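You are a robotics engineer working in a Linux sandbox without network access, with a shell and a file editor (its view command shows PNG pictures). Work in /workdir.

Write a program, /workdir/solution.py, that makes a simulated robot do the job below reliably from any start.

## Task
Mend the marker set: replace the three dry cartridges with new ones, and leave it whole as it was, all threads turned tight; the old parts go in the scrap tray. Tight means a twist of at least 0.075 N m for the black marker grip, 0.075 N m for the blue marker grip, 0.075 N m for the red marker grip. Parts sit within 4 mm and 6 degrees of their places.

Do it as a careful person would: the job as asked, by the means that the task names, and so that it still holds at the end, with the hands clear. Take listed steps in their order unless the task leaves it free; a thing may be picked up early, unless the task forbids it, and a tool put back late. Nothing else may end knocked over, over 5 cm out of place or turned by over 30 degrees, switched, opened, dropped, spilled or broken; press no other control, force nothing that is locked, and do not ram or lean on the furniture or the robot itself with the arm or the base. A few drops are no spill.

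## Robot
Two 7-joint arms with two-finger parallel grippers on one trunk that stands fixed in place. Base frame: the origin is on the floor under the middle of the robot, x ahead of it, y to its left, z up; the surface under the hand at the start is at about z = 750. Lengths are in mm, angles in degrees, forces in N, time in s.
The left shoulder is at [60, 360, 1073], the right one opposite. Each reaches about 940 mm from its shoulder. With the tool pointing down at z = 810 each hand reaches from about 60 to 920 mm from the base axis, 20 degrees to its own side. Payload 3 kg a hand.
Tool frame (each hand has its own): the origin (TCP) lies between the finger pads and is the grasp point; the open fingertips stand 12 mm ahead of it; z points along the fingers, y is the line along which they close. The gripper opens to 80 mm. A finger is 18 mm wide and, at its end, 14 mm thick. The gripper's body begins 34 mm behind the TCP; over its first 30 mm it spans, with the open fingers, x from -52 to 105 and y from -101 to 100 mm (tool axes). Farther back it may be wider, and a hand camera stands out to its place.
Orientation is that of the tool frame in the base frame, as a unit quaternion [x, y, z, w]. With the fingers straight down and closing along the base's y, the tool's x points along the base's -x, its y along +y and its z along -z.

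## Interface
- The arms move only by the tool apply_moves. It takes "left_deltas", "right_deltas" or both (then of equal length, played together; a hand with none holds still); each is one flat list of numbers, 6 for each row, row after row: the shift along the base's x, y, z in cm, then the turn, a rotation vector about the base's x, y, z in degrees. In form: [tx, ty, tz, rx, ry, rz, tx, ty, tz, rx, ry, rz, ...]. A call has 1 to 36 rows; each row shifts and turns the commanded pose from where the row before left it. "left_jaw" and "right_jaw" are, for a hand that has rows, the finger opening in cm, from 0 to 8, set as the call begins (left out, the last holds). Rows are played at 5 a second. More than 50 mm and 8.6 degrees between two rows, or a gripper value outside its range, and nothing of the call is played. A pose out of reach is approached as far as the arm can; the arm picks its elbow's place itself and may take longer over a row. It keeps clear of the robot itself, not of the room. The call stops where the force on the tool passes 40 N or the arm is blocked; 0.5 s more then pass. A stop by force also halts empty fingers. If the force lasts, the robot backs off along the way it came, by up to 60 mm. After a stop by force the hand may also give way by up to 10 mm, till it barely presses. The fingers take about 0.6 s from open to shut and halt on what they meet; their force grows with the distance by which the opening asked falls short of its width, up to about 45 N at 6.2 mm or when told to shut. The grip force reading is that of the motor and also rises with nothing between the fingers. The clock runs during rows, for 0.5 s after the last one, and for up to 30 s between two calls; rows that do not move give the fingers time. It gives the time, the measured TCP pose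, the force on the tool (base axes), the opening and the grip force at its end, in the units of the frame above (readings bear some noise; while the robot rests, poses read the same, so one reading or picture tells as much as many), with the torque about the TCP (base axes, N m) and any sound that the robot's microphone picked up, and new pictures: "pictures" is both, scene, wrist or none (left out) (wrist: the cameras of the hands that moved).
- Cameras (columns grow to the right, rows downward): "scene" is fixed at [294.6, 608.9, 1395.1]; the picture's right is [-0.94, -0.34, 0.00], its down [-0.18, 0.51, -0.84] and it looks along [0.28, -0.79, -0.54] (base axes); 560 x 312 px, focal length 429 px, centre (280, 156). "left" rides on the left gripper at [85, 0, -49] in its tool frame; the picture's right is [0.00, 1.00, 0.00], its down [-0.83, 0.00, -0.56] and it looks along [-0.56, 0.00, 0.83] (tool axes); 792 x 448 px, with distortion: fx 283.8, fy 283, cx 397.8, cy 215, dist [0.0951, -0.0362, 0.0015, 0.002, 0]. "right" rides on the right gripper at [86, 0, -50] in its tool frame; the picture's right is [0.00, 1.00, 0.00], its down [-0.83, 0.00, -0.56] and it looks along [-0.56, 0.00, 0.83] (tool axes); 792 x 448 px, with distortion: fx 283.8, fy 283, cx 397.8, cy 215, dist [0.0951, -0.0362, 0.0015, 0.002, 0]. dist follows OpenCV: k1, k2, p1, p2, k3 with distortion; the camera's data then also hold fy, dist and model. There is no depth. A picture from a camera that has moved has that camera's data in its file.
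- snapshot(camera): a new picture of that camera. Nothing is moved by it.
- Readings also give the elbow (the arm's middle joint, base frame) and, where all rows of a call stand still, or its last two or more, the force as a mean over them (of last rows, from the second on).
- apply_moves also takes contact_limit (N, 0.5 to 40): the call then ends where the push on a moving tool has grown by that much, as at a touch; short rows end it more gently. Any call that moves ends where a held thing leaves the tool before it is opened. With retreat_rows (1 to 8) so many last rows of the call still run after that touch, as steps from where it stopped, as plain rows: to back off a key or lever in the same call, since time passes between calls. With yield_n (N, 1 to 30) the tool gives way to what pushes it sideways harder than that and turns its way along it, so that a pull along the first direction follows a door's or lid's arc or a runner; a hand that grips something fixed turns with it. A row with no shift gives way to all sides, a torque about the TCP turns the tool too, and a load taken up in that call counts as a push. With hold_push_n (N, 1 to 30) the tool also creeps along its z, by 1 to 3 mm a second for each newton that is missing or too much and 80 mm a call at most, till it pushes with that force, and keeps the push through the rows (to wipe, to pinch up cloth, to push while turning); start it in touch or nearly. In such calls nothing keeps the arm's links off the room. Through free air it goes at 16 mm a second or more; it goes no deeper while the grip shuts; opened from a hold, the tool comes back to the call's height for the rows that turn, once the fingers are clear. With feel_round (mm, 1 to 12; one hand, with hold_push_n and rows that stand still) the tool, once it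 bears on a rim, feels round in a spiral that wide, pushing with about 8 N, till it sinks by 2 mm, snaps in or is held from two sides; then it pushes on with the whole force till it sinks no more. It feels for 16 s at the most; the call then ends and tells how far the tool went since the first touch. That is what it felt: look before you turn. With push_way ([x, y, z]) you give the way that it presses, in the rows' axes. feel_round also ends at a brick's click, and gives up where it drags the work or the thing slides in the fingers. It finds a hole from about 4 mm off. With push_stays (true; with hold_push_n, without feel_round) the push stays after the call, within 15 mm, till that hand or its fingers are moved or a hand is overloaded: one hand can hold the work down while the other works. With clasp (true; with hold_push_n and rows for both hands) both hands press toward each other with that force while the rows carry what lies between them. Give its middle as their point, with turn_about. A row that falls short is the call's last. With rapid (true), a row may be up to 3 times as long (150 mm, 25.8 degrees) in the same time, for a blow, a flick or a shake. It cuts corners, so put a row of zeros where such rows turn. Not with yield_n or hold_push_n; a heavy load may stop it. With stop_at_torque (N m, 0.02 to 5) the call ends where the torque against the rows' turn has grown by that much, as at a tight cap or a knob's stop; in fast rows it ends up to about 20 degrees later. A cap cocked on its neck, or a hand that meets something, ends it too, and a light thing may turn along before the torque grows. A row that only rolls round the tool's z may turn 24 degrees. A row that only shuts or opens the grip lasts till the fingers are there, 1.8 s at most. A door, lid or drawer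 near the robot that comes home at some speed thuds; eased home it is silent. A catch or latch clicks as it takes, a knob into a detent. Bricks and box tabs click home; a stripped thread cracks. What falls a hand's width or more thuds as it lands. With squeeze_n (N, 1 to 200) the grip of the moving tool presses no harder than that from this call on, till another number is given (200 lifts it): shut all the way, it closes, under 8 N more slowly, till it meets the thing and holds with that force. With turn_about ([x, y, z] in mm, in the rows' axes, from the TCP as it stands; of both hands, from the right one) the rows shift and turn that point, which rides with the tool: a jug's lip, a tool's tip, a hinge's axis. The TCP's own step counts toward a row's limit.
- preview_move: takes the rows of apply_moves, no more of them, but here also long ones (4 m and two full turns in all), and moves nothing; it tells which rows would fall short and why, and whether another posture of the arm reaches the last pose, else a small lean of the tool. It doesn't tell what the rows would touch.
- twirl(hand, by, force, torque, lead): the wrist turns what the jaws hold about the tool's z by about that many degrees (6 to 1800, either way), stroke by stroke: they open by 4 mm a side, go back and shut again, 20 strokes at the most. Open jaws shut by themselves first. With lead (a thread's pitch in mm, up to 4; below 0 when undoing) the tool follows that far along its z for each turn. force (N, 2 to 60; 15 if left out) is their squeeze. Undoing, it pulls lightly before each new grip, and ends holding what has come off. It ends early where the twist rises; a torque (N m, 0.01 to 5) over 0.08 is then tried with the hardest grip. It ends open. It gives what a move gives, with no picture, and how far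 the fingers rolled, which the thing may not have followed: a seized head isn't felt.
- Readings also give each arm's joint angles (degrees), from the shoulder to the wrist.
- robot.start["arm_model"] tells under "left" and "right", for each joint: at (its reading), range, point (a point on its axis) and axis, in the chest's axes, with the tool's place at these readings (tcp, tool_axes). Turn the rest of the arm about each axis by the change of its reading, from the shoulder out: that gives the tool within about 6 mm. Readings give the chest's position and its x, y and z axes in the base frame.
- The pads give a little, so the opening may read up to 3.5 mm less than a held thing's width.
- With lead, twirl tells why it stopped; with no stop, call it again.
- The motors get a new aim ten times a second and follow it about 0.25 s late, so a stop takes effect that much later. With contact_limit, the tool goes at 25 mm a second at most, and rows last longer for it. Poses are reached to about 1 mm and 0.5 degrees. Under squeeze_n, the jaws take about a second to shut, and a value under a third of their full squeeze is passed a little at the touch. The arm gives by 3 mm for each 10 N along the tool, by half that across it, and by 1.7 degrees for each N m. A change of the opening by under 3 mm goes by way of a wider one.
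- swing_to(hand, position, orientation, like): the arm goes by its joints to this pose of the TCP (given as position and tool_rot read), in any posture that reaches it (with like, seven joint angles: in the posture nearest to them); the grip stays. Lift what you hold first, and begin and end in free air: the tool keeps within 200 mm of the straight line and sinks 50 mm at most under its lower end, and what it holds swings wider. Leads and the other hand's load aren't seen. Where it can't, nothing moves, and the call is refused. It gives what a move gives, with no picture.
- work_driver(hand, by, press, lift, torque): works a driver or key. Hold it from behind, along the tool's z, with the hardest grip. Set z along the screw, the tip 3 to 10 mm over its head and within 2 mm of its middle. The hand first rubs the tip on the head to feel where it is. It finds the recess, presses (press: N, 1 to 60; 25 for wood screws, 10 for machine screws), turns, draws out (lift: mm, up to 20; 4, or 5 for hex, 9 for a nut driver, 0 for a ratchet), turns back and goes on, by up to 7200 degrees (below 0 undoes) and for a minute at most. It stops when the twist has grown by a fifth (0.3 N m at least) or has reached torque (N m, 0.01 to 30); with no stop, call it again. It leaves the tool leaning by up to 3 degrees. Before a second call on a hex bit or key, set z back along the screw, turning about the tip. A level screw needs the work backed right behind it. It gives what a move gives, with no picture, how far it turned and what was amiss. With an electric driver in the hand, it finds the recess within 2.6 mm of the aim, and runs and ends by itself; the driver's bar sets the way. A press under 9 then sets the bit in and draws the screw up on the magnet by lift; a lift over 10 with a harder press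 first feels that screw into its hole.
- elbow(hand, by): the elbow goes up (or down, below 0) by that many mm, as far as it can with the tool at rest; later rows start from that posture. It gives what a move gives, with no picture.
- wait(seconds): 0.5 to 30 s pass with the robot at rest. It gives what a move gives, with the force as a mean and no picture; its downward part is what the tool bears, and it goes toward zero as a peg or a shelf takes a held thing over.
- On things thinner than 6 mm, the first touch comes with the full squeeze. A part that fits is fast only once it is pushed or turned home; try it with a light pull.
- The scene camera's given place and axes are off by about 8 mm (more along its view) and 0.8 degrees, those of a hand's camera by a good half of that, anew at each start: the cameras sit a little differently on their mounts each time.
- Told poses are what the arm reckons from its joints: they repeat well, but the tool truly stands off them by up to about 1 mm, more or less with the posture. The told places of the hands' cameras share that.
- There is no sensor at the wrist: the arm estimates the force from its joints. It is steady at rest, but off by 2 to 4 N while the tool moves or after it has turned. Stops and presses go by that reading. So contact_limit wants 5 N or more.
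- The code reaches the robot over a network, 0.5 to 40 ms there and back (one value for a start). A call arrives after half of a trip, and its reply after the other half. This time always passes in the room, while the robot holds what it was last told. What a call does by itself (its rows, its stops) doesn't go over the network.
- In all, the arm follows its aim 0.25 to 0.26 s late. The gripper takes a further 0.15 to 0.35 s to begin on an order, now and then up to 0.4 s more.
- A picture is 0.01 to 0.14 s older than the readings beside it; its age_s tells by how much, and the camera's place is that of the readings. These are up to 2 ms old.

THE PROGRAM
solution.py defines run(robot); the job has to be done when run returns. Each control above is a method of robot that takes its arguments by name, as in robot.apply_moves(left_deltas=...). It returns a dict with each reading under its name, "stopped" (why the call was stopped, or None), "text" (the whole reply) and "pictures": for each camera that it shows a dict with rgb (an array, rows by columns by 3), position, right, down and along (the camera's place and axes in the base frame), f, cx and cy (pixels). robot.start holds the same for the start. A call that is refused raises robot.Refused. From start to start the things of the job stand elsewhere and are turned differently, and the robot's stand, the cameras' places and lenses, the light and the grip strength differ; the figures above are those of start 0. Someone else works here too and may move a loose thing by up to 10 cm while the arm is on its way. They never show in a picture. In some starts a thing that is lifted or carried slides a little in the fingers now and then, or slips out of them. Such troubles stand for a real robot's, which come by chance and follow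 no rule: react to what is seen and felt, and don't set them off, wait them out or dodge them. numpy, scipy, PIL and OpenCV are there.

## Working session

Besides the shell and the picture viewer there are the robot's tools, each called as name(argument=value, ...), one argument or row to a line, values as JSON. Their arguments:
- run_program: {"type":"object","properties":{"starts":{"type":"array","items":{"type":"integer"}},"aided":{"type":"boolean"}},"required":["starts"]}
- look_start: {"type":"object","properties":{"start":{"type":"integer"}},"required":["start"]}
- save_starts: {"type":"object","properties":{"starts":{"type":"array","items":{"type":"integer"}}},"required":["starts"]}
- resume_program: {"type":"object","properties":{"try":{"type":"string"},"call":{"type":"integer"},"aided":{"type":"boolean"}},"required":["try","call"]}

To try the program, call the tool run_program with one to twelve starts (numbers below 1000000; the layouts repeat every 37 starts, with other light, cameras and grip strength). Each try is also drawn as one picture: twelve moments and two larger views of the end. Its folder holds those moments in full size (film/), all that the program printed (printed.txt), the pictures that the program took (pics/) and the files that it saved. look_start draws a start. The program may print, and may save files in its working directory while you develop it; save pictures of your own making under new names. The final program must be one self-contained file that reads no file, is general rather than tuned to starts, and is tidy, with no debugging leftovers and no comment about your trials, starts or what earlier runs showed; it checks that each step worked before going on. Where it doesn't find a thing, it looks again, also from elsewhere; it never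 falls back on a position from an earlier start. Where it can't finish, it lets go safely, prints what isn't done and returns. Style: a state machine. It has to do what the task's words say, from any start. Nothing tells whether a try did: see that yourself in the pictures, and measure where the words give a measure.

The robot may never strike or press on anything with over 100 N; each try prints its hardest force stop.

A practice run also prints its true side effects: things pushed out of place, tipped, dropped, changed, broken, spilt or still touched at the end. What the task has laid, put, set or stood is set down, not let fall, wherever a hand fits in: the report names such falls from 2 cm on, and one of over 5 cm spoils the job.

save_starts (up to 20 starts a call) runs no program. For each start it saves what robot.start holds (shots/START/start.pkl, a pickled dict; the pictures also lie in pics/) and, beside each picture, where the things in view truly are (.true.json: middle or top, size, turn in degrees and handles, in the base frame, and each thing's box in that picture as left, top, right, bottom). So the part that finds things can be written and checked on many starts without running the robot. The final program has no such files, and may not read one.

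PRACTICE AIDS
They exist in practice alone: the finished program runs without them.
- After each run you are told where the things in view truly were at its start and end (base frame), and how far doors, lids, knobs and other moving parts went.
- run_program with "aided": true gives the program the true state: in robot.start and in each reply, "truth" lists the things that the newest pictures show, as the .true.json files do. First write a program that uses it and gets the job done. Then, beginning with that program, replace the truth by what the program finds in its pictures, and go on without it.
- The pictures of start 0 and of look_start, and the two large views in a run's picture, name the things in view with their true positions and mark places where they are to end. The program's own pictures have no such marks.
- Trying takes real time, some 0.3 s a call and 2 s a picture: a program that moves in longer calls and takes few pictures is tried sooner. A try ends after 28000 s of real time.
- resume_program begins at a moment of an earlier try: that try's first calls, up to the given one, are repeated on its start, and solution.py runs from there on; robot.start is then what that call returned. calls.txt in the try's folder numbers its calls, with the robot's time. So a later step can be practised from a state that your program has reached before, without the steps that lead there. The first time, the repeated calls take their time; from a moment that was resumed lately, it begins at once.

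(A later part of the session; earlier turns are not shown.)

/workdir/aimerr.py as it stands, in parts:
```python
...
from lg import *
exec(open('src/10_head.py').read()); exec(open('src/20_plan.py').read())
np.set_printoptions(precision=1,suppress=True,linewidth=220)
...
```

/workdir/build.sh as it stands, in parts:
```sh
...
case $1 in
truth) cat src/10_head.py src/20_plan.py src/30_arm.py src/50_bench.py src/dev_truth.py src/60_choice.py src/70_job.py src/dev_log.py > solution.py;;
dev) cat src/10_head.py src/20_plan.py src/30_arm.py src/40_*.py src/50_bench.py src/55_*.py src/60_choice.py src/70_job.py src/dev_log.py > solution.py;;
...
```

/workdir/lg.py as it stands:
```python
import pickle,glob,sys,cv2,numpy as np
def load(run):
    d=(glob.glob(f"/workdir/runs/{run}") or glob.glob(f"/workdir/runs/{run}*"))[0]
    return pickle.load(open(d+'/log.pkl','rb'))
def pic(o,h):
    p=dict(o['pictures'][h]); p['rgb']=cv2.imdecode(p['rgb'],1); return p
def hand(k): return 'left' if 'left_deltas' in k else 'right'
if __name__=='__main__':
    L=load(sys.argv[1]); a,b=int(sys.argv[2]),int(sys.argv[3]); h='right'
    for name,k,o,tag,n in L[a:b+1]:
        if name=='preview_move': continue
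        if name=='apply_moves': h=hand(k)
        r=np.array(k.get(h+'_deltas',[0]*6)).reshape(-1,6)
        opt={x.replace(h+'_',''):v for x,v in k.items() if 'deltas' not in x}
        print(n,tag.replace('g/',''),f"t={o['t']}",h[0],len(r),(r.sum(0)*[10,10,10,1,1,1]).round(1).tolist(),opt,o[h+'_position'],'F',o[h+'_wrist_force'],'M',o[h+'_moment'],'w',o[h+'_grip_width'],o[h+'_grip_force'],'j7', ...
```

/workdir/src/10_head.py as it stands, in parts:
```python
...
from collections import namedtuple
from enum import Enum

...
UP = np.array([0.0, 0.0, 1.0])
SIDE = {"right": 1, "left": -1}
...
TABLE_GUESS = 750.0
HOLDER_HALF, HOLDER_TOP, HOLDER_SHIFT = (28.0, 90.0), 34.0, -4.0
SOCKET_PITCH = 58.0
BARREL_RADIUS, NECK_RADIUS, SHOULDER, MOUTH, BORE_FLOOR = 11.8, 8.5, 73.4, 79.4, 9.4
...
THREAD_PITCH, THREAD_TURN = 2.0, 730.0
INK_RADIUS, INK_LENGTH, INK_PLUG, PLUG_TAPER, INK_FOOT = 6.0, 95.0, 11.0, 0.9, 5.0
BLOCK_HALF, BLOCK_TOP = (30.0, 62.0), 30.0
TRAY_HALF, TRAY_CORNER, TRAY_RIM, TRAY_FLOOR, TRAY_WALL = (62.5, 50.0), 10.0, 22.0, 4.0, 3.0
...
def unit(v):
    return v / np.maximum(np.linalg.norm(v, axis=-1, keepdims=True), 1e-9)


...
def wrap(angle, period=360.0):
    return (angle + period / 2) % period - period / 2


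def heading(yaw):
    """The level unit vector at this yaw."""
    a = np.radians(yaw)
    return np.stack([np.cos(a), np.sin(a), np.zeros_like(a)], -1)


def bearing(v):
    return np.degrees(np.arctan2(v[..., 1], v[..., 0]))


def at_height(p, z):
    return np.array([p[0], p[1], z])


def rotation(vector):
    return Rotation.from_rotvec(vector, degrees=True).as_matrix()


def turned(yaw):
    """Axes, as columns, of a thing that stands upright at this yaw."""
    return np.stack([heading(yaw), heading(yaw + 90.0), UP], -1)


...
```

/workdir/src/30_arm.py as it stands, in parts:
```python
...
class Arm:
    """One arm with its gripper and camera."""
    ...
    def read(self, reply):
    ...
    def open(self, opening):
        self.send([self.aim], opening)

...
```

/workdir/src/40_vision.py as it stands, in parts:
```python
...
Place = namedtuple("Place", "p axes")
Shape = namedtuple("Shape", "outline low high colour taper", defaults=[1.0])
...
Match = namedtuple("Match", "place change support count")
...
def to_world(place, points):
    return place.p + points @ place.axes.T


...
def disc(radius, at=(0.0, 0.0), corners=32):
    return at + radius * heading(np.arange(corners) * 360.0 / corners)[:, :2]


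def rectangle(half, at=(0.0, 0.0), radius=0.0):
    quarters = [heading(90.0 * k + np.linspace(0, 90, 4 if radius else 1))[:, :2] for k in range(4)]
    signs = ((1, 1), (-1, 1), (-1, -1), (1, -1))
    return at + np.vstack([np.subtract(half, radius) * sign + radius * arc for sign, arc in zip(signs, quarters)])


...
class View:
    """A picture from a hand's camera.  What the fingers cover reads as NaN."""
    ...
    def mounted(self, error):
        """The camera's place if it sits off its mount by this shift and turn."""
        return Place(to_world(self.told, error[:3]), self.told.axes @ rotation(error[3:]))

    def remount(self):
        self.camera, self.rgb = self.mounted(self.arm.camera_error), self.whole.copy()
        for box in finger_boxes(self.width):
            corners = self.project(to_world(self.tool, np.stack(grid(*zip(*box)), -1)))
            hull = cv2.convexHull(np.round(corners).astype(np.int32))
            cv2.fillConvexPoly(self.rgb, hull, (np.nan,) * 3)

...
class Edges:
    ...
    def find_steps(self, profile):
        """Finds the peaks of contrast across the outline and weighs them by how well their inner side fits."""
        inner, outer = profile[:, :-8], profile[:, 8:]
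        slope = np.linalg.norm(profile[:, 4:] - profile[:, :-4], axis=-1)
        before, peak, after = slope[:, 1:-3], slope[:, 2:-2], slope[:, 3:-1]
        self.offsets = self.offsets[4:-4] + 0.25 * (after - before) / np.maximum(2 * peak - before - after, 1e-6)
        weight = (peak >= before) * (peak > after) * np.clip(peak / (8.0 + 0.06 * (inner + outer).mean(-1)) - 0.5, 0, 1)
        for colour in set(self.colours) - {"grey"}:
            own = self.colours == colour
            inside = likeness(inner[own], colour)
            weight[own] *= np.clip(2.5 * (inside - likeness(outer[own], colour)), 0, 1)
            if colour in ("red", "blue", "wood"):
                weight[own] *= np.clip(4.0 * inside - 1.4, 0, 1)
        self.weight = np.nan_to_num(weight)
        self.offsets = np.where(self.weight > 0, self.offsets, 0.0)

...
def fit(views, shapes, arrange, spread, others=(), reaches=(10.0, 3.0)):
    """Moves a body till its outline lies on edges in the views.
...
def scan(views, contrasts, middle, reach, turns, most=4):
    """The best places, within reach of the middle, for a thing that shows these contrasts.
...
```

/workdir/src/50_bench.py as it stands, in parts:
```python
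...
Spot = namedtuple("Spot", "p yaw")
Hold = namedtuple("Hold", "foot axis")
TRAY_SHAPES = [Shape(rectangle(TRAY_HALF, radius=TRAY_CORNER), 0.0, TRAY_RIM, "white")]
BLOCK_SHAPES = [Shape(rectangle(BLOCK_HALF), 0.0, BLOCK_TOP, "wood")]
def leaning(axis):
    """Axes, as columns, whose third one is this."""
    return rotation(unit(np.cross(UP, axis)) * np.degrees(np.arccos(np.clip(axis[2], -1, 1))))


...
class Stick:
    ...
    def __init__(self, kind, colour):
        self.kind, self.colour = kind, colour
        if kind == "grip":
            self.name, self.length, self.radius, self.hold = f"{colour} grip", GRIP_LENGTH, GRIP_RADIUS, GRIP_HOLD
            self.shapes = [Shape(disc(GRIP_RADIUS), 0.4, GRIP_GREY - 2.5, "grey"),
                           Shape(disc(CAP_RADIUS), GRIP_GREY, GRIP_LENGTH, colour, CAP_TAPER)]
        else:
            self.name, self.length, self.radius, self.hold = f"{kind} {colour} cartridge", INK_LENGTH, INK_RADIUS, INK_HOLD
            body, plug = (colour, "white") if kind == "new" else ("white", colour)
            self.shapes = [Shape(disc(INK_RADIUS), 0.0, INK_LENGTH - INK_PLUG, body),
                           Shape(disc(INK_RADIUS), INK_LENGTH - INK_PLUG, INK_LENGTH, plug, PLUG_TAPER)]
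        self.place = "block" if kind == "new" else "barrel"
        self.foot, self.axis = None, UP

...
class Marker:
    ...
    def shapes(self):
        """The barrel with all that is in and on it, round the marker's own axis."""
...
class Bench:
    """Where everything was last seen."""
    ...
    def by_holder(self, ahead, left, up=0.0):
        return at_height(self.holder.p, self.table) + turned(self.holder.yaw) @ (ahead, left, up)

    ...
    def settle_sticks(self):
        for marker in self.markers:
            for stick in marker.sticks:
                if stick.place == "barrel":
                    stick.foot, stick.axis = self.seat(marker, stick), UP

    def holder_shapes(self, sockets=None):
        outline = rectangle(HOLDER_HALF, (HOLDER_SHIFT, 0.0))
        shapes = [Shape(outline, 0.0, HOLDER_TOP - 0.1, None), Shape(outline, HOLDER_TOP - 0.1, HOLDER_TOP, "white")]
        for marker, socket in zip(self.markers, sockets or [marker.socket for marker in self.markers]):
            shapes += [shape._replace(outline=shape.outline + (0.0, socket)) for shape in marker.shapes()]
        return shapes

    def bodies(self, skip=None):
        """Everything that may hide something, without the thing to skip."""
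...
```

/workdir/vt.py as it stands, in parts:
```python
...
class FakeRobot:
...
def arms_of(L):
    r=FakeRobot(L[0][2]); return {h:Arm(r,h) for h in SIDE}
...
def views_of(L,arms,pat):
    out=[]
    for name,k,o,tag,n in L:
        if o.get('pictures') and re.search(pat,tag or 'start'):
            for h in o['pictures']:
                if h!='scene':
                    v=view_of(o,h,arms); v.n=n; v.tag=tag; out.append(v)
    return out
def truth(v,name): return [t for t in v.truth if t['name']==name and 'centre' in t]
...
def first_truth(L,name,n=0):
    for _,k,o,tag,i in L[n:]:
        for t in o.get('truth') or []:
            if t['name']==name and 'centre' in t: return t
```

View /workdir/v/a.png

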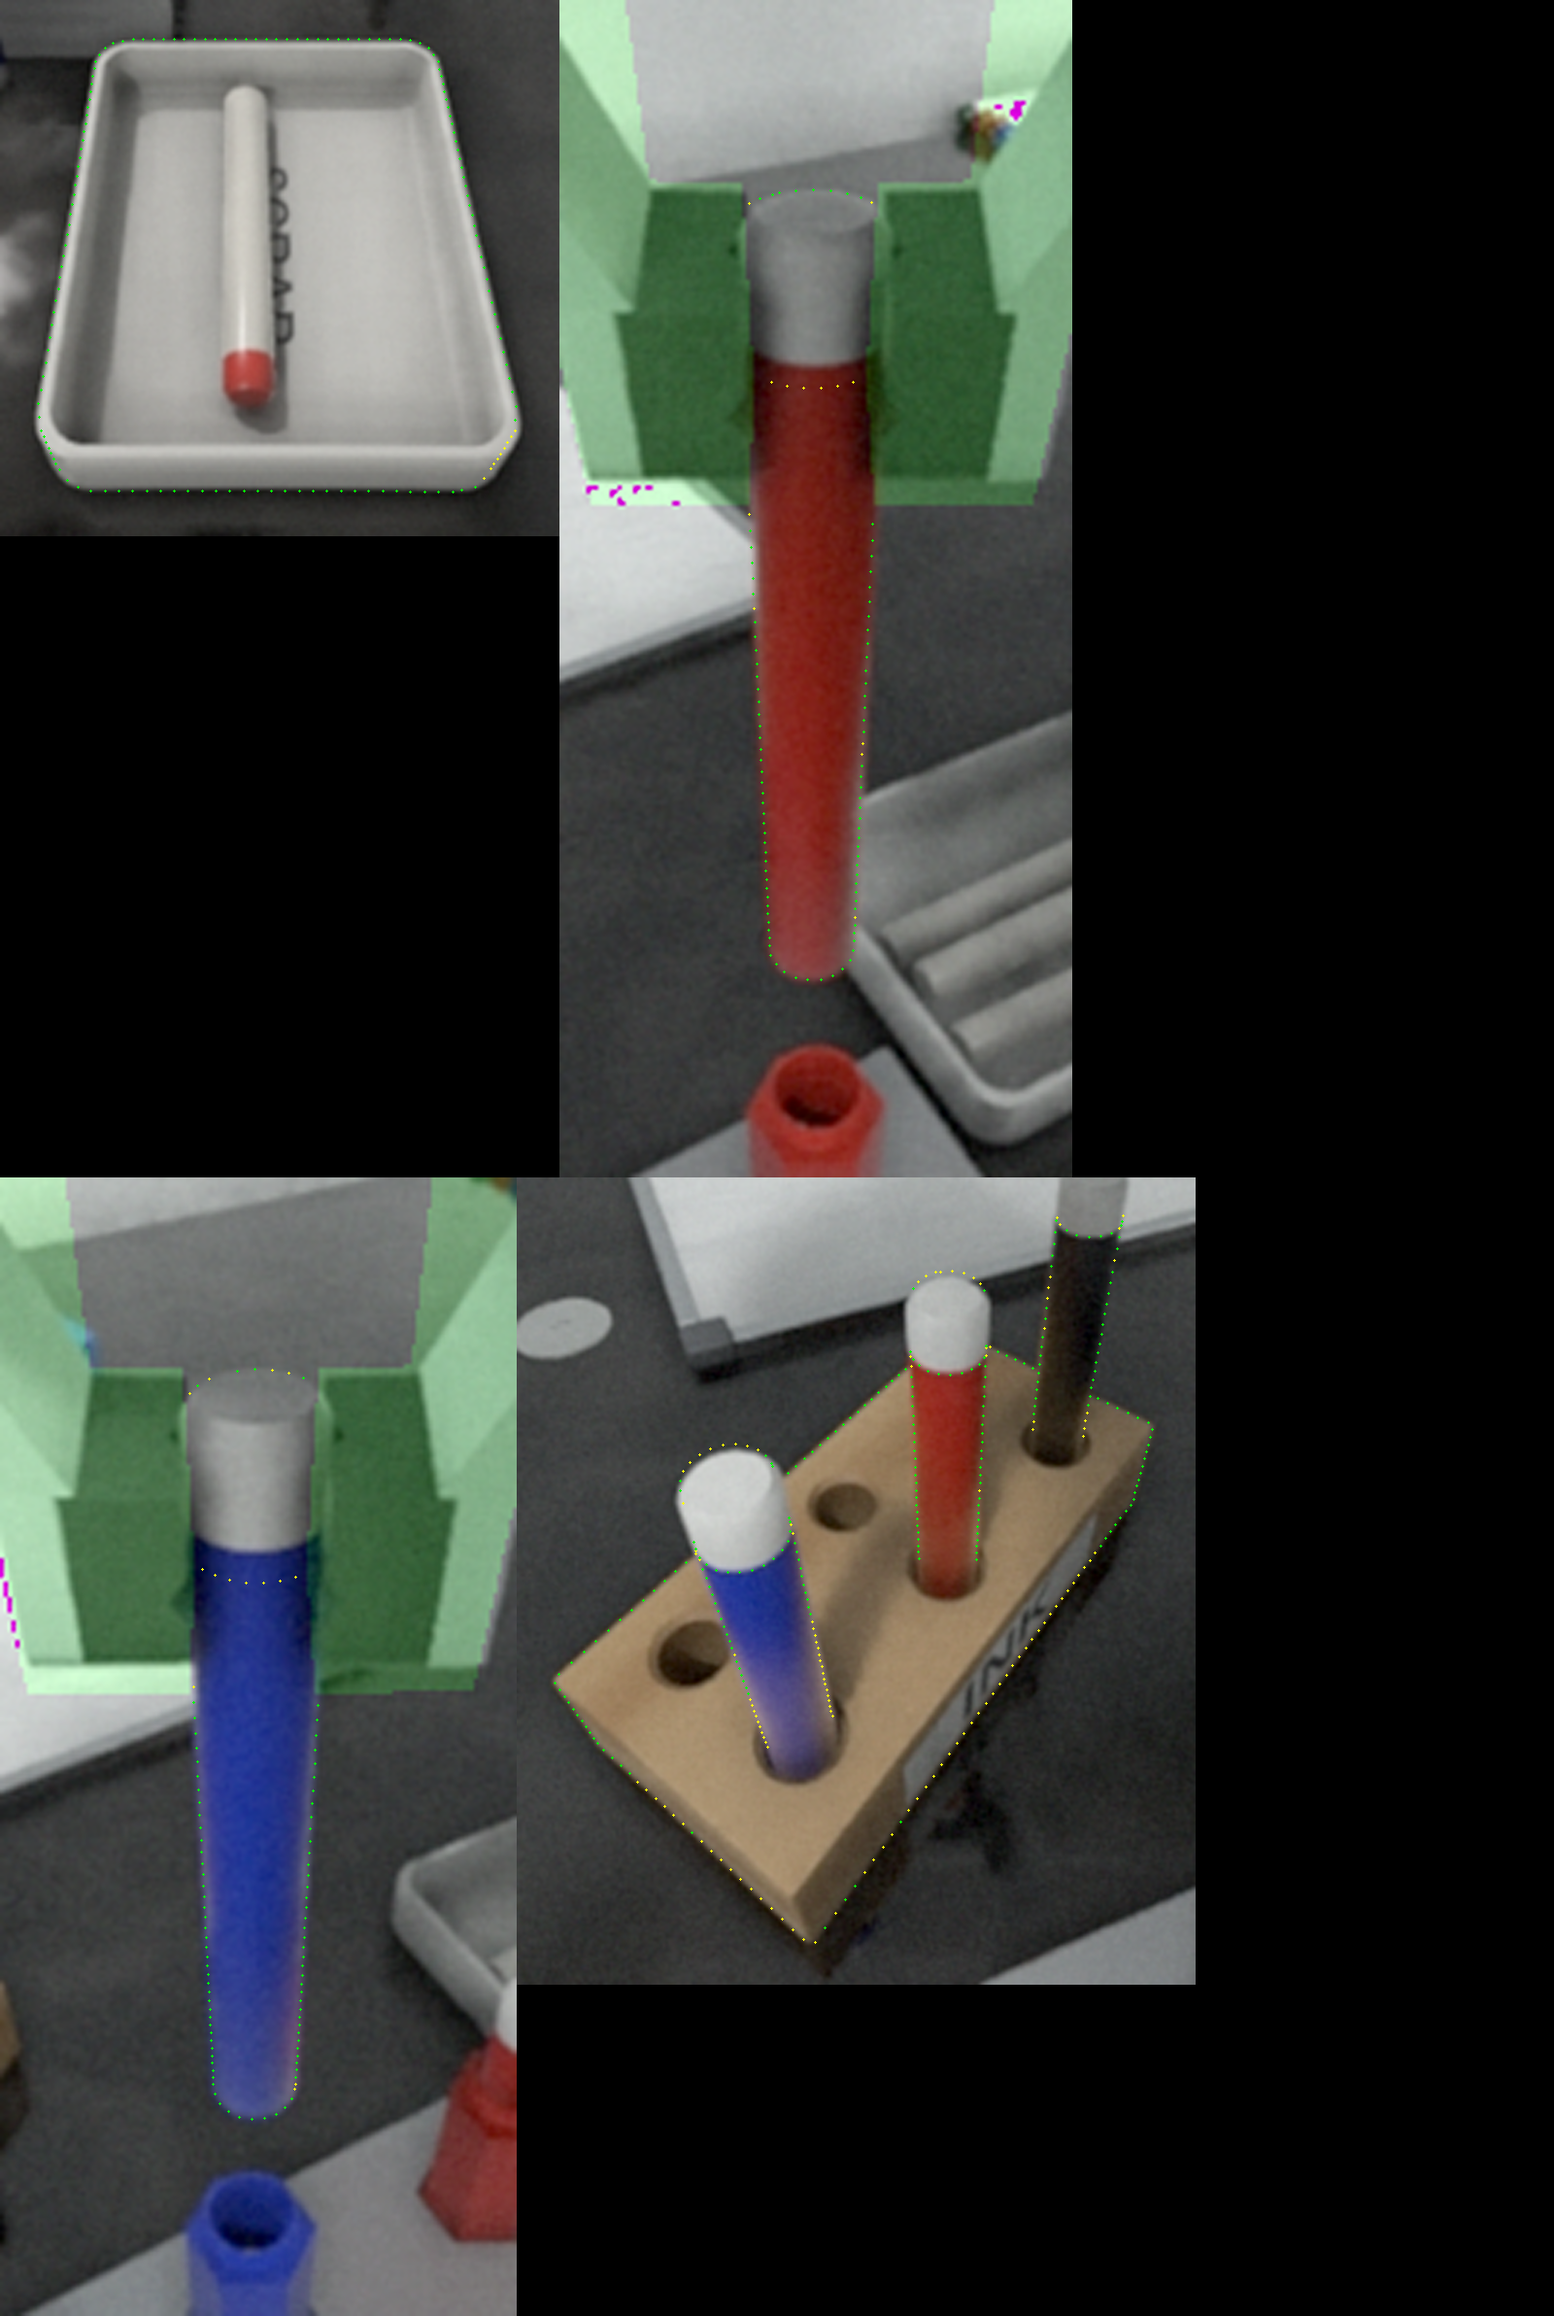

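```bash
cd /workdir && python3 - <<'EOF'
def sub(path, old, new):
    s=open(path).read(); assert s.count(old)==1,(path,old,s.count(old)); open(path,'w').write(s.replace(old,new))
sub('src/10_head.py','INK_RADIUS, INK_LENGTH, INK_PLUG, PLUG_TAPER, INK_FOOT = 6.0, 95.0, 11.0, 0.9, 5.0','INK_RADIUS, INK_BODY, INK_LENGTH, INK_PLUG, PLUG_TAPER, INK_FOOT = 6.0, 5.8, 95.0, 9.0, 0.9, 5.0')
sub('src/50_bench.py','[Shape(disc(INK_RADIUS), 0.0, INK_LENGTH - INK_PLUG, body),','[Shape(disc(INK_BODY), 0.0, INK_LENGTH - INK_PLUG, body),')
sub('src/50_bench.py','[Shape(rectangle(TRAY_HALF, radius=TRAY_CORNER), 0.0, TRAY_RIM, "white")]','[Shape(rectangle(TRAY_HALF, radius=TRAY_CORNER) / 1.02, 0.0, TRAY_RIM, "white", 1.02)]')
sub('src/40_vision.py','np.clip(4.0 * inside - 1.4, 0, 1)','np.clip(4.0 * inside - 1.0, 0, 1)')
EOF
cat > src/55_eyes.py <<'EOF'


# ------------------------------------------------------------------------------------------------- finding the things

WORK_AREA, WORK_REACH, MOVE_REACH = np.array([620.0, 0.0, TABLE_GUESS]), 420.0, 300.0
GOOD_SUPPORT, FEW_POINTS = 0.45, 12.0


def round_contrasts(shapes, lowest=0.0):
    """What a stack of round shapes looks like: each one against what is beside it, and against the next one."""
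    contrasts, bands = [], []
    for shape in shapes:
        colour, low = shape.colour.replace("grey", "white"), max(shape.low, lowest)
        heights = np.linspace(low, shape.high, 3 + int((shape.high - low) / 25))[1:-1]
        beside = 1.5 * (np.abs(shape.outline).max() + 2.0) * heading(np.arange(0, 360, 90))
        contrasts += [(colour, z * UP, z * UP + side) for z in heights for side in beside]
        bands.append((colour, heights * UP[:, None]))
    for (lower, below), (upper, above) in zip(bands, bands[1:]):
        contrasts += [(lower, below[:, -1], above[:, 0]), (upper, above[:, 0], below[:, -1])] * 3
    return contrasts


def flat_contrasts(half, height, colour):
    """What the top of a box looks like: just inside its sides against just outside."""
    contrasts = []
    for out, along in (((1, 0), (0, 1)), ((-1, 0), (0, 1)), ((0, 1), (1, 0)), ((0, -1), (1, 0))):
        for share in (-0.7, -0.25, 0.25, 0.7):
            point = np.append(half * (out + share * np.array(along)), height)
            contrasts.append((colour, point - 7.0 * np.append(out, 0), point + 9.0 * np.append(out, 0)))
    return contrasts


def best_match(matches):
    return max(matches, key=lambda match: match.support, default=Match(None, None, 0.0, 0.0))


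class Eyes:
    """Keeps the bench up to date from pictures.  To see is to look at the known place, to search is to look round."""

    def __init__(self, bench):
        self.bench = bench

    def spot(self, match):
        return Spot(at_height(match.place.p, self.bench.table), bearing(match.place.axes[:, 0]))

    def fit_flat(self, views, shapes, spot, others=(), slack=1.0, reaches=(12.0, 3.0)):
        def arrange(change):
            return Place(spot.p + change[:3], turned(spot.yaw + change[3])), [view.camera for view in views]

        return fit(views, shapes, arrange, (4.0, 4.0, slack, 2.0), others, reaches)

    def fit_stick(self, views, stick, place):
        """An upright stick may shift; one that lies may also turn, and rest with one end on something."""
        lying, others = place.axes[2, 2] < 0.95, self.bench.bodies(skip=stick)
        middle, level = to_world(place, stick.length / 2 * UP), unit(np.cross(UP, place.axes[:, 2]))

        def arrange(change):
            axes = rotation(change[3] * UP + change[4] * level) @ place.axes if lying else place.axes
            return Place(middle + change[:3] - stick.length / 2 * axes[:, 2], axes), [view.camera for view in views]

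        return fit(views, stick.shapes, arrange, (4.0, 4.0, 0.7) + (5.0, 1.0) * int(lying), others)

    # ---- the holder with the markers

    def holder_guesses(self, view, middle, reach):
        """Places of the holder, with the markers' sockets, that agree with a red and a blue marker in the view."""
        bench, found = self.bench, []
        for marker in bench.markers[:2]:
            barrel = Shape(disc(BARREL_RADIUS), HOLDER_TOP, SHOULDER, marker.colour)
            grip = marker.shapes()[2:4] if marker.grip.place == "barrel" else []
            found.append(scan([view], round_contrasts([barrel, *grip]), middle, reach, [np.eye(3)]))
        for (_, red), (_, blue) in product(*found):
            line = blue.p - red.p
            yaw = wrap(bearing(line) - 90.0, 180.0)
            for sockets in permutations((-SOCKET_PITCH, 0.0, SOCKET_PITCH)):
                if abs(line @ heading(yaw + 90.0) - (sockets[1] - sockets[0])) < 10.0:
                    yield Spot((red.p + blue.p - (sockets[0] + sockets[1]) * heading(yaw + 90.0)) / 2, yaw), sockets

    def search_holder(self, views):
        bench, best = self.bench, GOOD_SUPPORT
        known = bench.holder is not None
        area = (bench.holder.p, MOVE_REACH) if known else (WORK_AREA, WORK_REACH)
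        for view in views:
            for spot, sockets in self.holder_guesses(view, *area):
                match = self.fit_flat([view], bench.holder_shapes(sockets), spot, slack=1.0 if known else 10.0, reaches=(16.0, 6.0, 3.0))
                if match.support > best and match.count > 4 * FEW_POINTS:
                    best, bench.holder = match.support, self.spot(match)
                    for marker, socket in zip(bench.markers, sockets):
                        marker.socket = socket
        if best > GOOD_SUPPORT:
            bench.settle_sticks()
        return best > GOOD_SUPPORT

    def calibrate(self, arm, views):
        """Learns how the hand's camera sits, and the table's height, from views of the holder from several sides."""
        bench = self.bench

        def arrange(change):
            return Place(bench.holder.p + change[:3], turned(bench.holder.yaw + change[3])), [v.mounted(change[4:]) for v in views]

        spread = (8.0, 8.0, 3.0, 3.0, 4.0, 4.0, 9.0, 0.6, 0.6, 0.6)
        match = fit(views, bench.holder_shapes(), arrange, spread, reaches=(40.0, 20.0, 8.0, 3.0))
        if match.support < 0.65:
            return False
        arm.camera_error, bench.table = match.change[4:], match.place.p[2]
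        bench.holder = self.spot(match)
        bench.settle_sticks()
        for view in views:
            view.remount()
        return True

    def see_holder(self, views):
        bench = self.bench
        match = self.fit_flat(views, bench.holder_shapes(), bench.holder, bench.bodies(skip=bench.holder))
        if match.support > GOOD_SUPPORT:
            bench.holder = self.spot(match)
            bench.settle_sticks()
        return match

    # ---- the tray and the block of new cartridges

    def search_flat(self, views, shapes, contrasts, others):
        turns = [turned(yaw) for yaw in np.arange(-90.0, 90.0, 10.0)]
        guesses = scan(views, contrasts, self.bench.by_holder(60.0, 0.0), MOVE_REACH, turns)
        return best_match(self.fit_flat(views, shapes, Spot(place.p, bearing(place.axes[:, 0])), others, reaches=(16.0, 6.0, 3.0))
                          for _, place in guesses)

    def search_tray(self, views):
        return self.search_flat(views, TRAY_SHAPES, flat_contrasts(TRAY_HALF, TRAY_RIM, "white"), self.bench.bodies())

    def search_block(self, views):
        return self.search_flat(views, BLOCK_SHAPES, flat_contrasts(BLOCK_HALF, BLOCK_TOP, "wood"), self.bench.bodies(skip=self.bench.ink_block))

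    # ---- grips and cartridges

    def search_upright(self, views, stick, middle, reach, lowest=0.0):
        guesses = scan(views, round_contrasts(stick.shapes, lowest), middle, reach, [np.eye(3)])
        return [(score, self.fit_stick(views, stick, place)) for score, place in guesses]

    def search_lying(self, views, stick, middle, reach):
        half = stick.length / 2 * UP
        contrasts = [(colour, a - half, b - half) for colour, a, b in round_contrasts(stick.shapes)]
        guesses = scan(views, contrasts, middle + stick.radius * UP, reach, [leaning(way) for way in heading(np.arange(0.0, 360.0, 8.0))])
        return [(score, self.fit_stick(views, stick, place._replace(p=to_world(place, -half)))) for score, place in guesses]

    def fit_held(self, view, stick, hold):
        """The stick lies between the pads: it can shift along them and turn about the line on which they close."""
        def arrange(change):
            turn = view.tool.axes @ rotation((change[4], change[3], 0.0))
            return Place(view.tool.p + turn @ (hold.foot + change[:3]), leaning(turn @ hold.axis)), [view.camera]

        return fit([view], stick.shapes, arrange, (2.0, 0.5, 3.0, 3.0, 0.7), reaches=(14.0, 4.0))
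EOF
sed -i 's/^from enum import Enum$/from enum import Enum\nfrom itertools import permutations, product/' src/10_head.py
cat > t_search.py <<'EOF'
from vt import *
import pickle
# first search on all saved starts
for s in range(27):
    st=pickle.load(open(f'shots/{s}/start.pkl','rb')); r=FakeRobot(st); arms=[Arm(r,h) for h in SIDE]
    import json
    T=json.load(open(glob.glob(f'shots/{s}/pics/*right*.true.json')[0])); T=T if isinstance(T,list) else T['things']
    tb=[t for t in T if t['name']=='blue marker barrel'][0]; tp=np.array(tb.get('centre') or tb.get('middle'))
    out=[]
    for a in arms:
        b=Bench(); e=Eyes(b); t=time.time(); v=View(st['pictures'][a.name],a); ok=e.search_holder([v])
        if ok:
            m=e.fit_flat([v],b.holder_shapes(),b.holder,slack=10,reaches=(10,3))
            out.append(f"{a.name[0]} {(b.holder.p-tp)[:2].round(1)} y{b.holder.yaw:.1f} {[int(m.socket/58) for m in b.markers]} s{m.support:.2f} n{m.count:.0f} {time.time()-t:.1f}s")
        else: out.append(a.name+' FAIL')
    print(s,' | '.join(out))
EOF
python3 t_search.py
```

```text
0 r [ 0.3 -0.5] y0.2 [-1, 0, 1] s0.74 n167 1.2s | l [10.4  3.8] y1.0 [-1, 0, 1] s0.80 n158 1.5s
1 r [-5.1 -1.6] y0.1 [-1, 0, 1] s0.78 n145 1.1s | l [-5.1 -3. ] y-0.5 [-1, 0, 1] s0.76 n158 1.2s
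2 r [-8.1 -4.1] y-0.1 [-1, 0, 1] s0.71 n168 1.7s | l [ 1.2 -1.6] y-0.2 [-1, 0, 1] s0.75 n159 1.1s
3 r [-5.6 -7. ] y0.0 [-1, 0, 1] s0.76 n184 1.9s | l [-2.2 -2.1] y-0.1 [-1, 0, 1] s0.73 n147 1.0s
4 r [-4.  -2.2] y0.5 [-1, 0, 1] s0.84 n155 1.6s | l [-6.3 12.5] y3.1 [-1, 0, 1] s0.60 n180 1.2s
5 r [-12.7   2. ] y0.0 [-1, 0, 1] s0.80 n178 1.2s | l [3.6 4.9] y-0.3 [-1, 0, 1] s0.74 n178 1.4s
6 r [ 1.5 -7.1] y0.3 [-1, 0, 1] s0.77 n171 1.3s | l [-7.4  0.8] y0.5 [-1, 0, 1] s0.79 n141 1.4s
7 r [-1.  -6.2] y-0.1 [-1, 0, 1] s0.76 n153 1.1s | l [-8.   2.7] y1.3 [-1, 0, 1] s0.73 n163 1.0s
8 r [-1.1 -1. ] y-0.5 [-1, 0, 1] s0.83 n191 1.0s | l [-2.9  4.3] y0.3 [-1, 0, 1] s0.78 n163 0.6s
9 r [-0.8 -2.1] y0.6 [-1, 0, 1] s0.76 n153 0.7s | l [-0.4 -3.6] y0.3 [-1, 0, 1] s0.82 n161 0.7s
10 r [3.  2.7] y0.9 [-1, 0, 1] s0.76 n155 0.6s | l [1.2 0.5] y0.7 [-1, 0, 1] s0.73 n143 0.8s
11 r [ 6.4 -3.2] y0.6 [-1, 0, 1] s0.79 n148 1.1s | l [-5.7 -2.5] y0.1 [-1, 0, 1] s0.82 n151 1.5s
12 r [-10.3   3.2] y0.6 [-1, 0, 1] s0.78 n164 1.2s | l [10.2 -1. ] y0.3 [-1, 0, 1] s0.84 n163 1.1s
13 r [ 8.  -1.1] y-0.3 [-1, 0, 1] s0.87 n171 1.4s | l [6.6 6. ] y-0.3 [-1, 0, 1] s0.85 n146 1.1s
14 r [ 3.8 -0.1] y-0.2 [-1, 0, 1] s0.72 n167 1.9s | l [-2.9 -2.1] y0.1 [-1, 0, 1] s0.78 n160 1.4s
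15 r [-3.5 -1.5] y-0.8 [-1, 0, 1] s0.80 n176 1.6s | l [-6.2 -1.8] y-0.1 [-1, 0, 1] s0.73 n171 1.3s
16 r [1.6 0.3] y0.4 [-1, 1, 0] s0.66 n143 1.2s | l [ 1.9 -4.2] y-0.4 [-1, 0, 1] s0.73 n120 1.2s
17 r [-0.9 -2.5] y-0.2 [-1, 0, 1] s0.77 n172 1.3s | l [ 7.8 -5.1] y-0.3 [-1, 0, 1] s0.80 n149 1.0s
18 r [-0.2  1.2] y0.1 [-1, 0, 1] s0.81 n179 1.3s | l [-1.7 -1.2] y-0.3 [-1, 0, 1] s0.80 n151 0.8s
19 r [ 1.7 -1.7] y0.0 [-1, 0, 1] s0.78 n159 1.7s | l [-0.5  3.1] y-0.6 [-1, 0, 1] s0.88 n171 1.2s
20 r [2.  2.6] y0.3 [-1, 0, 1] s0.83 n176 1.2s | l [0.6 1.6] y0.0 [-1, 0, 1] s0.83 n141 1.6s
21 r [ 0.5 -4.5] y-0.4 [-1, 0, 1] s0.87 n160 1.2s | l [-8.9  1.9] y-0.7 [-1, 0, 1] s0.76 n158 1.2s
22 r [ 3.8 -0.6] y0.2 [-1, 0, 1] s0.82 n189 1.6s | l [ 2.7 -3.3] y-0.3 [-1, 0, 1] s0.83 n185 0.9s
23 r [-4.2 -2. ] y0.6 [-1, 0, 1] s0.74 n175 1.6s | l [3.9 2.2] y0.7 [-1, 0, 1] s0.71 n180 1.0s
24 r [-1.1  3.8] y-0.3 [-1, 0, 1] s0.80 n200 1.2s | l [0.3 6.5] y0.3 [-1, 0, 1] s0.74 n162 1.6s
25 r [ 8.2 -3.8] y-0.8 [-1, 0, 1] s0.75 n184 1.4s | l [-8.9 -0.1] y-0.1 [-1, 0, 1] s0.74 n172 1.2s
26 r [-6.2 -7.6] y-0.2 [-1, 0, 1] s0.81 n196 1.6s | l [-7.7  8.6] y3.1 [-1, 0, 1] s0.61 n147 1.3s
```

```bash
cd /workdir && python3 - <<'EOF'
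def sub(path, old, new):
    s=open(path).read(); assert s.count(old)==1,(path,old,s.count(old)); open(path,'w').write(s.replace(old,new))
sub('src/55_eyes.py','slack=1.0 if known else 10.0, reaches','slack=10.0, reaches')
sub('src/55_eyes.py','''        known = bench.holder is not None
        area = (bench.holder.p, MOVE_REACH) if known else (WORK_AREA, WORK_REACH)
''','''        area = (bench.holder.p, MOVE_REACH) if bench.holder else (WORK_AREA, WORK_REACH)
''')
EOF
cat > t_survey.py <<'EOF'
from vt import *
runs=sys.argv[1:] or sorted(os.path.basename(d) for d in glob.glob('runs/01[124]_*'))
def survey(L,verbose=True):
    arms=arms_of(L); F=views_of(L,arms,'^start$'); V=views_of(L,arms,'survey'); b=Bench(); e=Eyes(b); t0=time.time()
    tp=at_height(first_truth(L,'blue marker barrel')['centre'],750.)
    assert e.search_holder(F); out=''
    for h in SIDE:
        vs=[v for v in V if v.arm.name==h]
        ok=e.search_holder(vs); ok2=e.calibrate(arms[h],vs); out+=f"{'' if ok and ok2 else 'FAIL'}{(b.holder.p-tp).round(1)}"
    if [m.socket for m in b.markers]!=[-58,0,58]: out+=' ORDER'
    for v in F: v.remount()
    W=F+V; t1=time.time()
    m=e.search_tray(W); t=first_truth(L,'scrap tray'); b.tray=e.spot(m)
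    out+=f" tray {(b.tray.p-t['centre'])[:2].round(1)} {wrap(b.tray.yaw-t['yaw'],180):.0f} s{m.support:.2f}"
    m=e.search_block(W); t=first_truth(L,'cartridge holder'); b.ink_block=e.spot(m)
    out+=f" block {(b.ink_block.p-t['centre'])[:2].round(1)} {wrap(b.ink_block.yaw-t['yaw']-90,180):.0f} s{m.support:.2f}"
    ink=sorted(truth(F[0],'ink cartridge'),key=lambda t:t['centre'][1]); t2=time.time()
    for c,t in zip((2,0,1),ink):
        s=b.markers[c].new; R=e.search_upright(W,s,b.ink_block.p+INK_FOOT*UP,65.,BLOCK_TOP-INK_FOOT); R.sort(key=lambda r:-r[1].support)
        s.foot=R[0][1].place.p; far=[r for r in R if np.linalg.norm(r[1].place.p-s.foot)>5]
        out+=f" {s.colour[:3]} {(s.foot-t['centre'])[:2].round(1)} {R[0][0]:.2f}/{R[0][1].support:.2f}"+(f"({far[0][0]:.2f}/{far[0][1].support:.2f})" if far else '')
    if verbose: print(out,f'{t1-t0:.0f}+{t2-t1:.0f}+{time.time()-t2:.0f}s')
    return arms,b,e
if __name__=='__main__':
    os.makedirs('cal',exist_ok=True)
    for run in runs:
        print(run[4:],end=' '); arms,b,e=survey(load(run))
        pickle.dump(dict(err={h:arms[h].camera_error for h in SIDE},table=b.table,holder=tuple(b.holder),tray=tuple(b.tray),block=tuple(b.ink_block),new=[m.new.foot for m in b.markers]),open(f'cal/{run}.pkl','wb'))
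EOF
export OMP_NUM_THREADS=1 OPENBLAS_NUM_THREADS=1; (python3 t_survey.py 014_start{1,2,3,4,5,7} 012_start6 > /tmp/a.txt 2>&1 &  python3 t_survey.py 014_start{8,9,10,11,12,13} 012_start19 011_start0 > /tmp/b.txt 2>&1; wait); cat /tmp/a.txt /tmp/b.txt
```

```text
start1 [ 0.1 -0.9 -1.3][ 0.6  0.8 -1. ] tray [ 1.9 -0.8] -0 s0.79 block [ 1.3 -0. ] 0 s0.54 bla [ 1.5 -0.3] 0.67/0.80(0.42/0.61) red [2.  0.5] 0.79/0.83(0.23/0.33) blu [2. 1.] 0.68/0.76(0.40/0.41) 12+2+2s
start2 [-0.1 -0.6 -1.1][-0.2  0.1 -0.4] tray [ 0.2 -1.2] -0 s0.89 block [-0.4 -0.5] -0 s0.62 bla [-0.4 -0.5] 0.71/0.82(0.47/0.60) red [ 0.2 -0.5] 0.36/0.77(0.23/0.38) blu [-0.  -0.3] 0.52/0.80(0.38/0.42) 11+3+1s
start3 [-0.1  0.5 -1.4][-1.1 -1.7 -0.6] tray [-0.2 -0.7] 1 s0.70 block [-2.  -1.4] -1 s0.55 bla [-2.2 -1.2] 0.78/0.59(0.37/0.46) red [-3.3 -1.9] 0.79/0.67(0.25/0.09) blu [-3.1 -2.5] 0.16/0.69(0.30/0.17) 12+3+1s
start4 [-0.1 -0.5 -1.7][ 0.3  0.1 -0.7] tray [ 0.4 -0.2] -1 s0.86 block [ 1.3 -0. ] 0 s0.64 bla [0.9 0.2] 0.69/0.77(0.46/0.59) red [ 0.3 -0.5] 0.77/0.85(0.23/0.24) blu [1.  0.1] 0.75/0.85(0.31/0.19) 11+3+1s
start5 FAIL[-16.2   1.3   0. ][ 0.1 -0.2 -0.8] tray [ 0.  -1.2] -0 s0.44 block [ 1.  -0.3] -1 s0.40 bla [-29.8  79.8] 0.39/0.43(0.55/0.27) red [ 0.5 -0.5] 0.56/0.58(0.28/0.14) blu [0.5 0.2] 0.43/0.43(0.33/0.30) 10+3+2s
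start7 [-0.9  0.  -1.1][-0.3  0.1 -0.4] tray [0.6 0.7] 1 s0.84 block [-1.2  1.5] 0 s0.58 bla [0.4 1. ] 0.73/0.74(0.43/0.49) red [-0.6  0.9] 0.36/0.81(0.28/0.29) blu [0.8 2.3] 0.75/0.68(0.38/0.41) 12+3+1s
start6 [-0.5  0.8 -1.4][-0.1 -0.8 -0.8] tray [-1.   0.3] -0 s0.78 block [-0.6 -0.4] -1 s0.60 bla [-1.1 -0.2] 0.73/0.77(0.56/0.63) red [-0.8 -0.6] 0.68/0.76(0.24/0.29) blu [-0.8 -0.7] 0.29/0.84(0.38/0.40) 12+3+1s
start8 [ 0.  -0.4 -1. ][-0.2 -0.3 -1. ] tray [-0.4 -1.2] -0 s0.79 block [ 0.  -0.7] -0 s0.61 bla [-0.1 -1.1] 0.70/0.68(0.42/0.59) red [ 0.2 -0.2] 0.39/0.84(0.24/0.20) blu [ 0.2 -0.7] 0.69/0.81(0.23/0.20) 12+2+2s
start9 [ 0.4  0.2 -1.5][-0.7 -0.6 -0.2] tray [-1.2  1. ] -1 s0.72 block [ 0.  -0.2] -1 s0.60 bla [-1.5 -0.2] 0.41/0.68(0.44/0.64) red [-1.2 -0.1] 0.62/0.83(0.23/0.24) blu [-0.5 -0.2] 0.69/0.75(0.25/0.19) 10+3+2s
start10 [-0.2  1.9 -1.4][ 0.4 -0.7 -0.9] tray [0.7 2.3] 0 s0.74 block [-1.3 -0.6] 1 s0.43 bla [-1.6  2.6] 0.68/0.66(0.43/0.50) red [-0.9 -0.2] 0.60/0.66(0.26/0.25) blu [-1.6  3.4] 0.40/0.55(0.30/0.25) 12+3+2s
start11 [ 0.7 -0.1 -1. ][ 0.3  0.4 -2.7] tray [ 3.2 -0.3] 1 s0.83 block [0.9 0.8] -1 s0.56 bla [1.7 1.1] 0.70/0.70(0.37/0.58) red [1.7 1.8] 0.27/0.80(0.28/0.29) blu [2.5 2.7] 0.39/0.79(0.37/0.23) 13+3+2s
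start12 [-0.4 -0.4 -1.4][ 0.5  0.1 -0.4] tray [0.6 0. ] -0 s0.73 block [0.9 0.7] 0 s0.54 bla [-0.   0.1] 0.46/0.65(0.55/0.65) red [0.4 0.8] 0.75/0.81(0.28/0.22) blu [0.2 1.2] 0.76/0.83(0.36/0.38) 11+3+1s
start13 [ 1.3 -0.5 -2.2][-0.5  0.5  0.3] tray [ 1.2 -0.9] -1 s0.81 block [ 0.1 -0.4] 1 s0.60 bla [ 1.6 -0.3] 0.74/0.76(0.48/0.60) red [ 1.4 -0.1] 0.78/0.74(0.27/0.27) blu [0.8 0.3] 0.69/0.65(0.25/0.26) 12+3+2s
start19 [ 0.9 -0.9 -2.4][-0.5 -0.3 -0.6] tray [-0.  -1.5] -0 s0.84 block [ 1.6 -0.9] 0 s0.60 bla [ 1.2 -1.2] 0.71/0.66(0.47/0.62) red [ 0.6 -1. ] 0.61/0.69(0.33/0.20) blu [ 0.8 -1.3] 0.60/0.81(0.28/0.20) 17+4+2s
start0 [-0.7 -0.3 -0.9][ 0.4 -1.  -1. ] tray [-0.8 -0.6] -0 s0.82 block [-0.2 -1.3] 0 s0.57 bla [-0.4 -0.7] 0.78/0.78(0.41/0.59) red [-1.5 -0.8] 0.75/0.84(0.27/0.31) blu [-0.1 -0.5] 0.39/0.80(0.32/0.28) 10+2+1s
```

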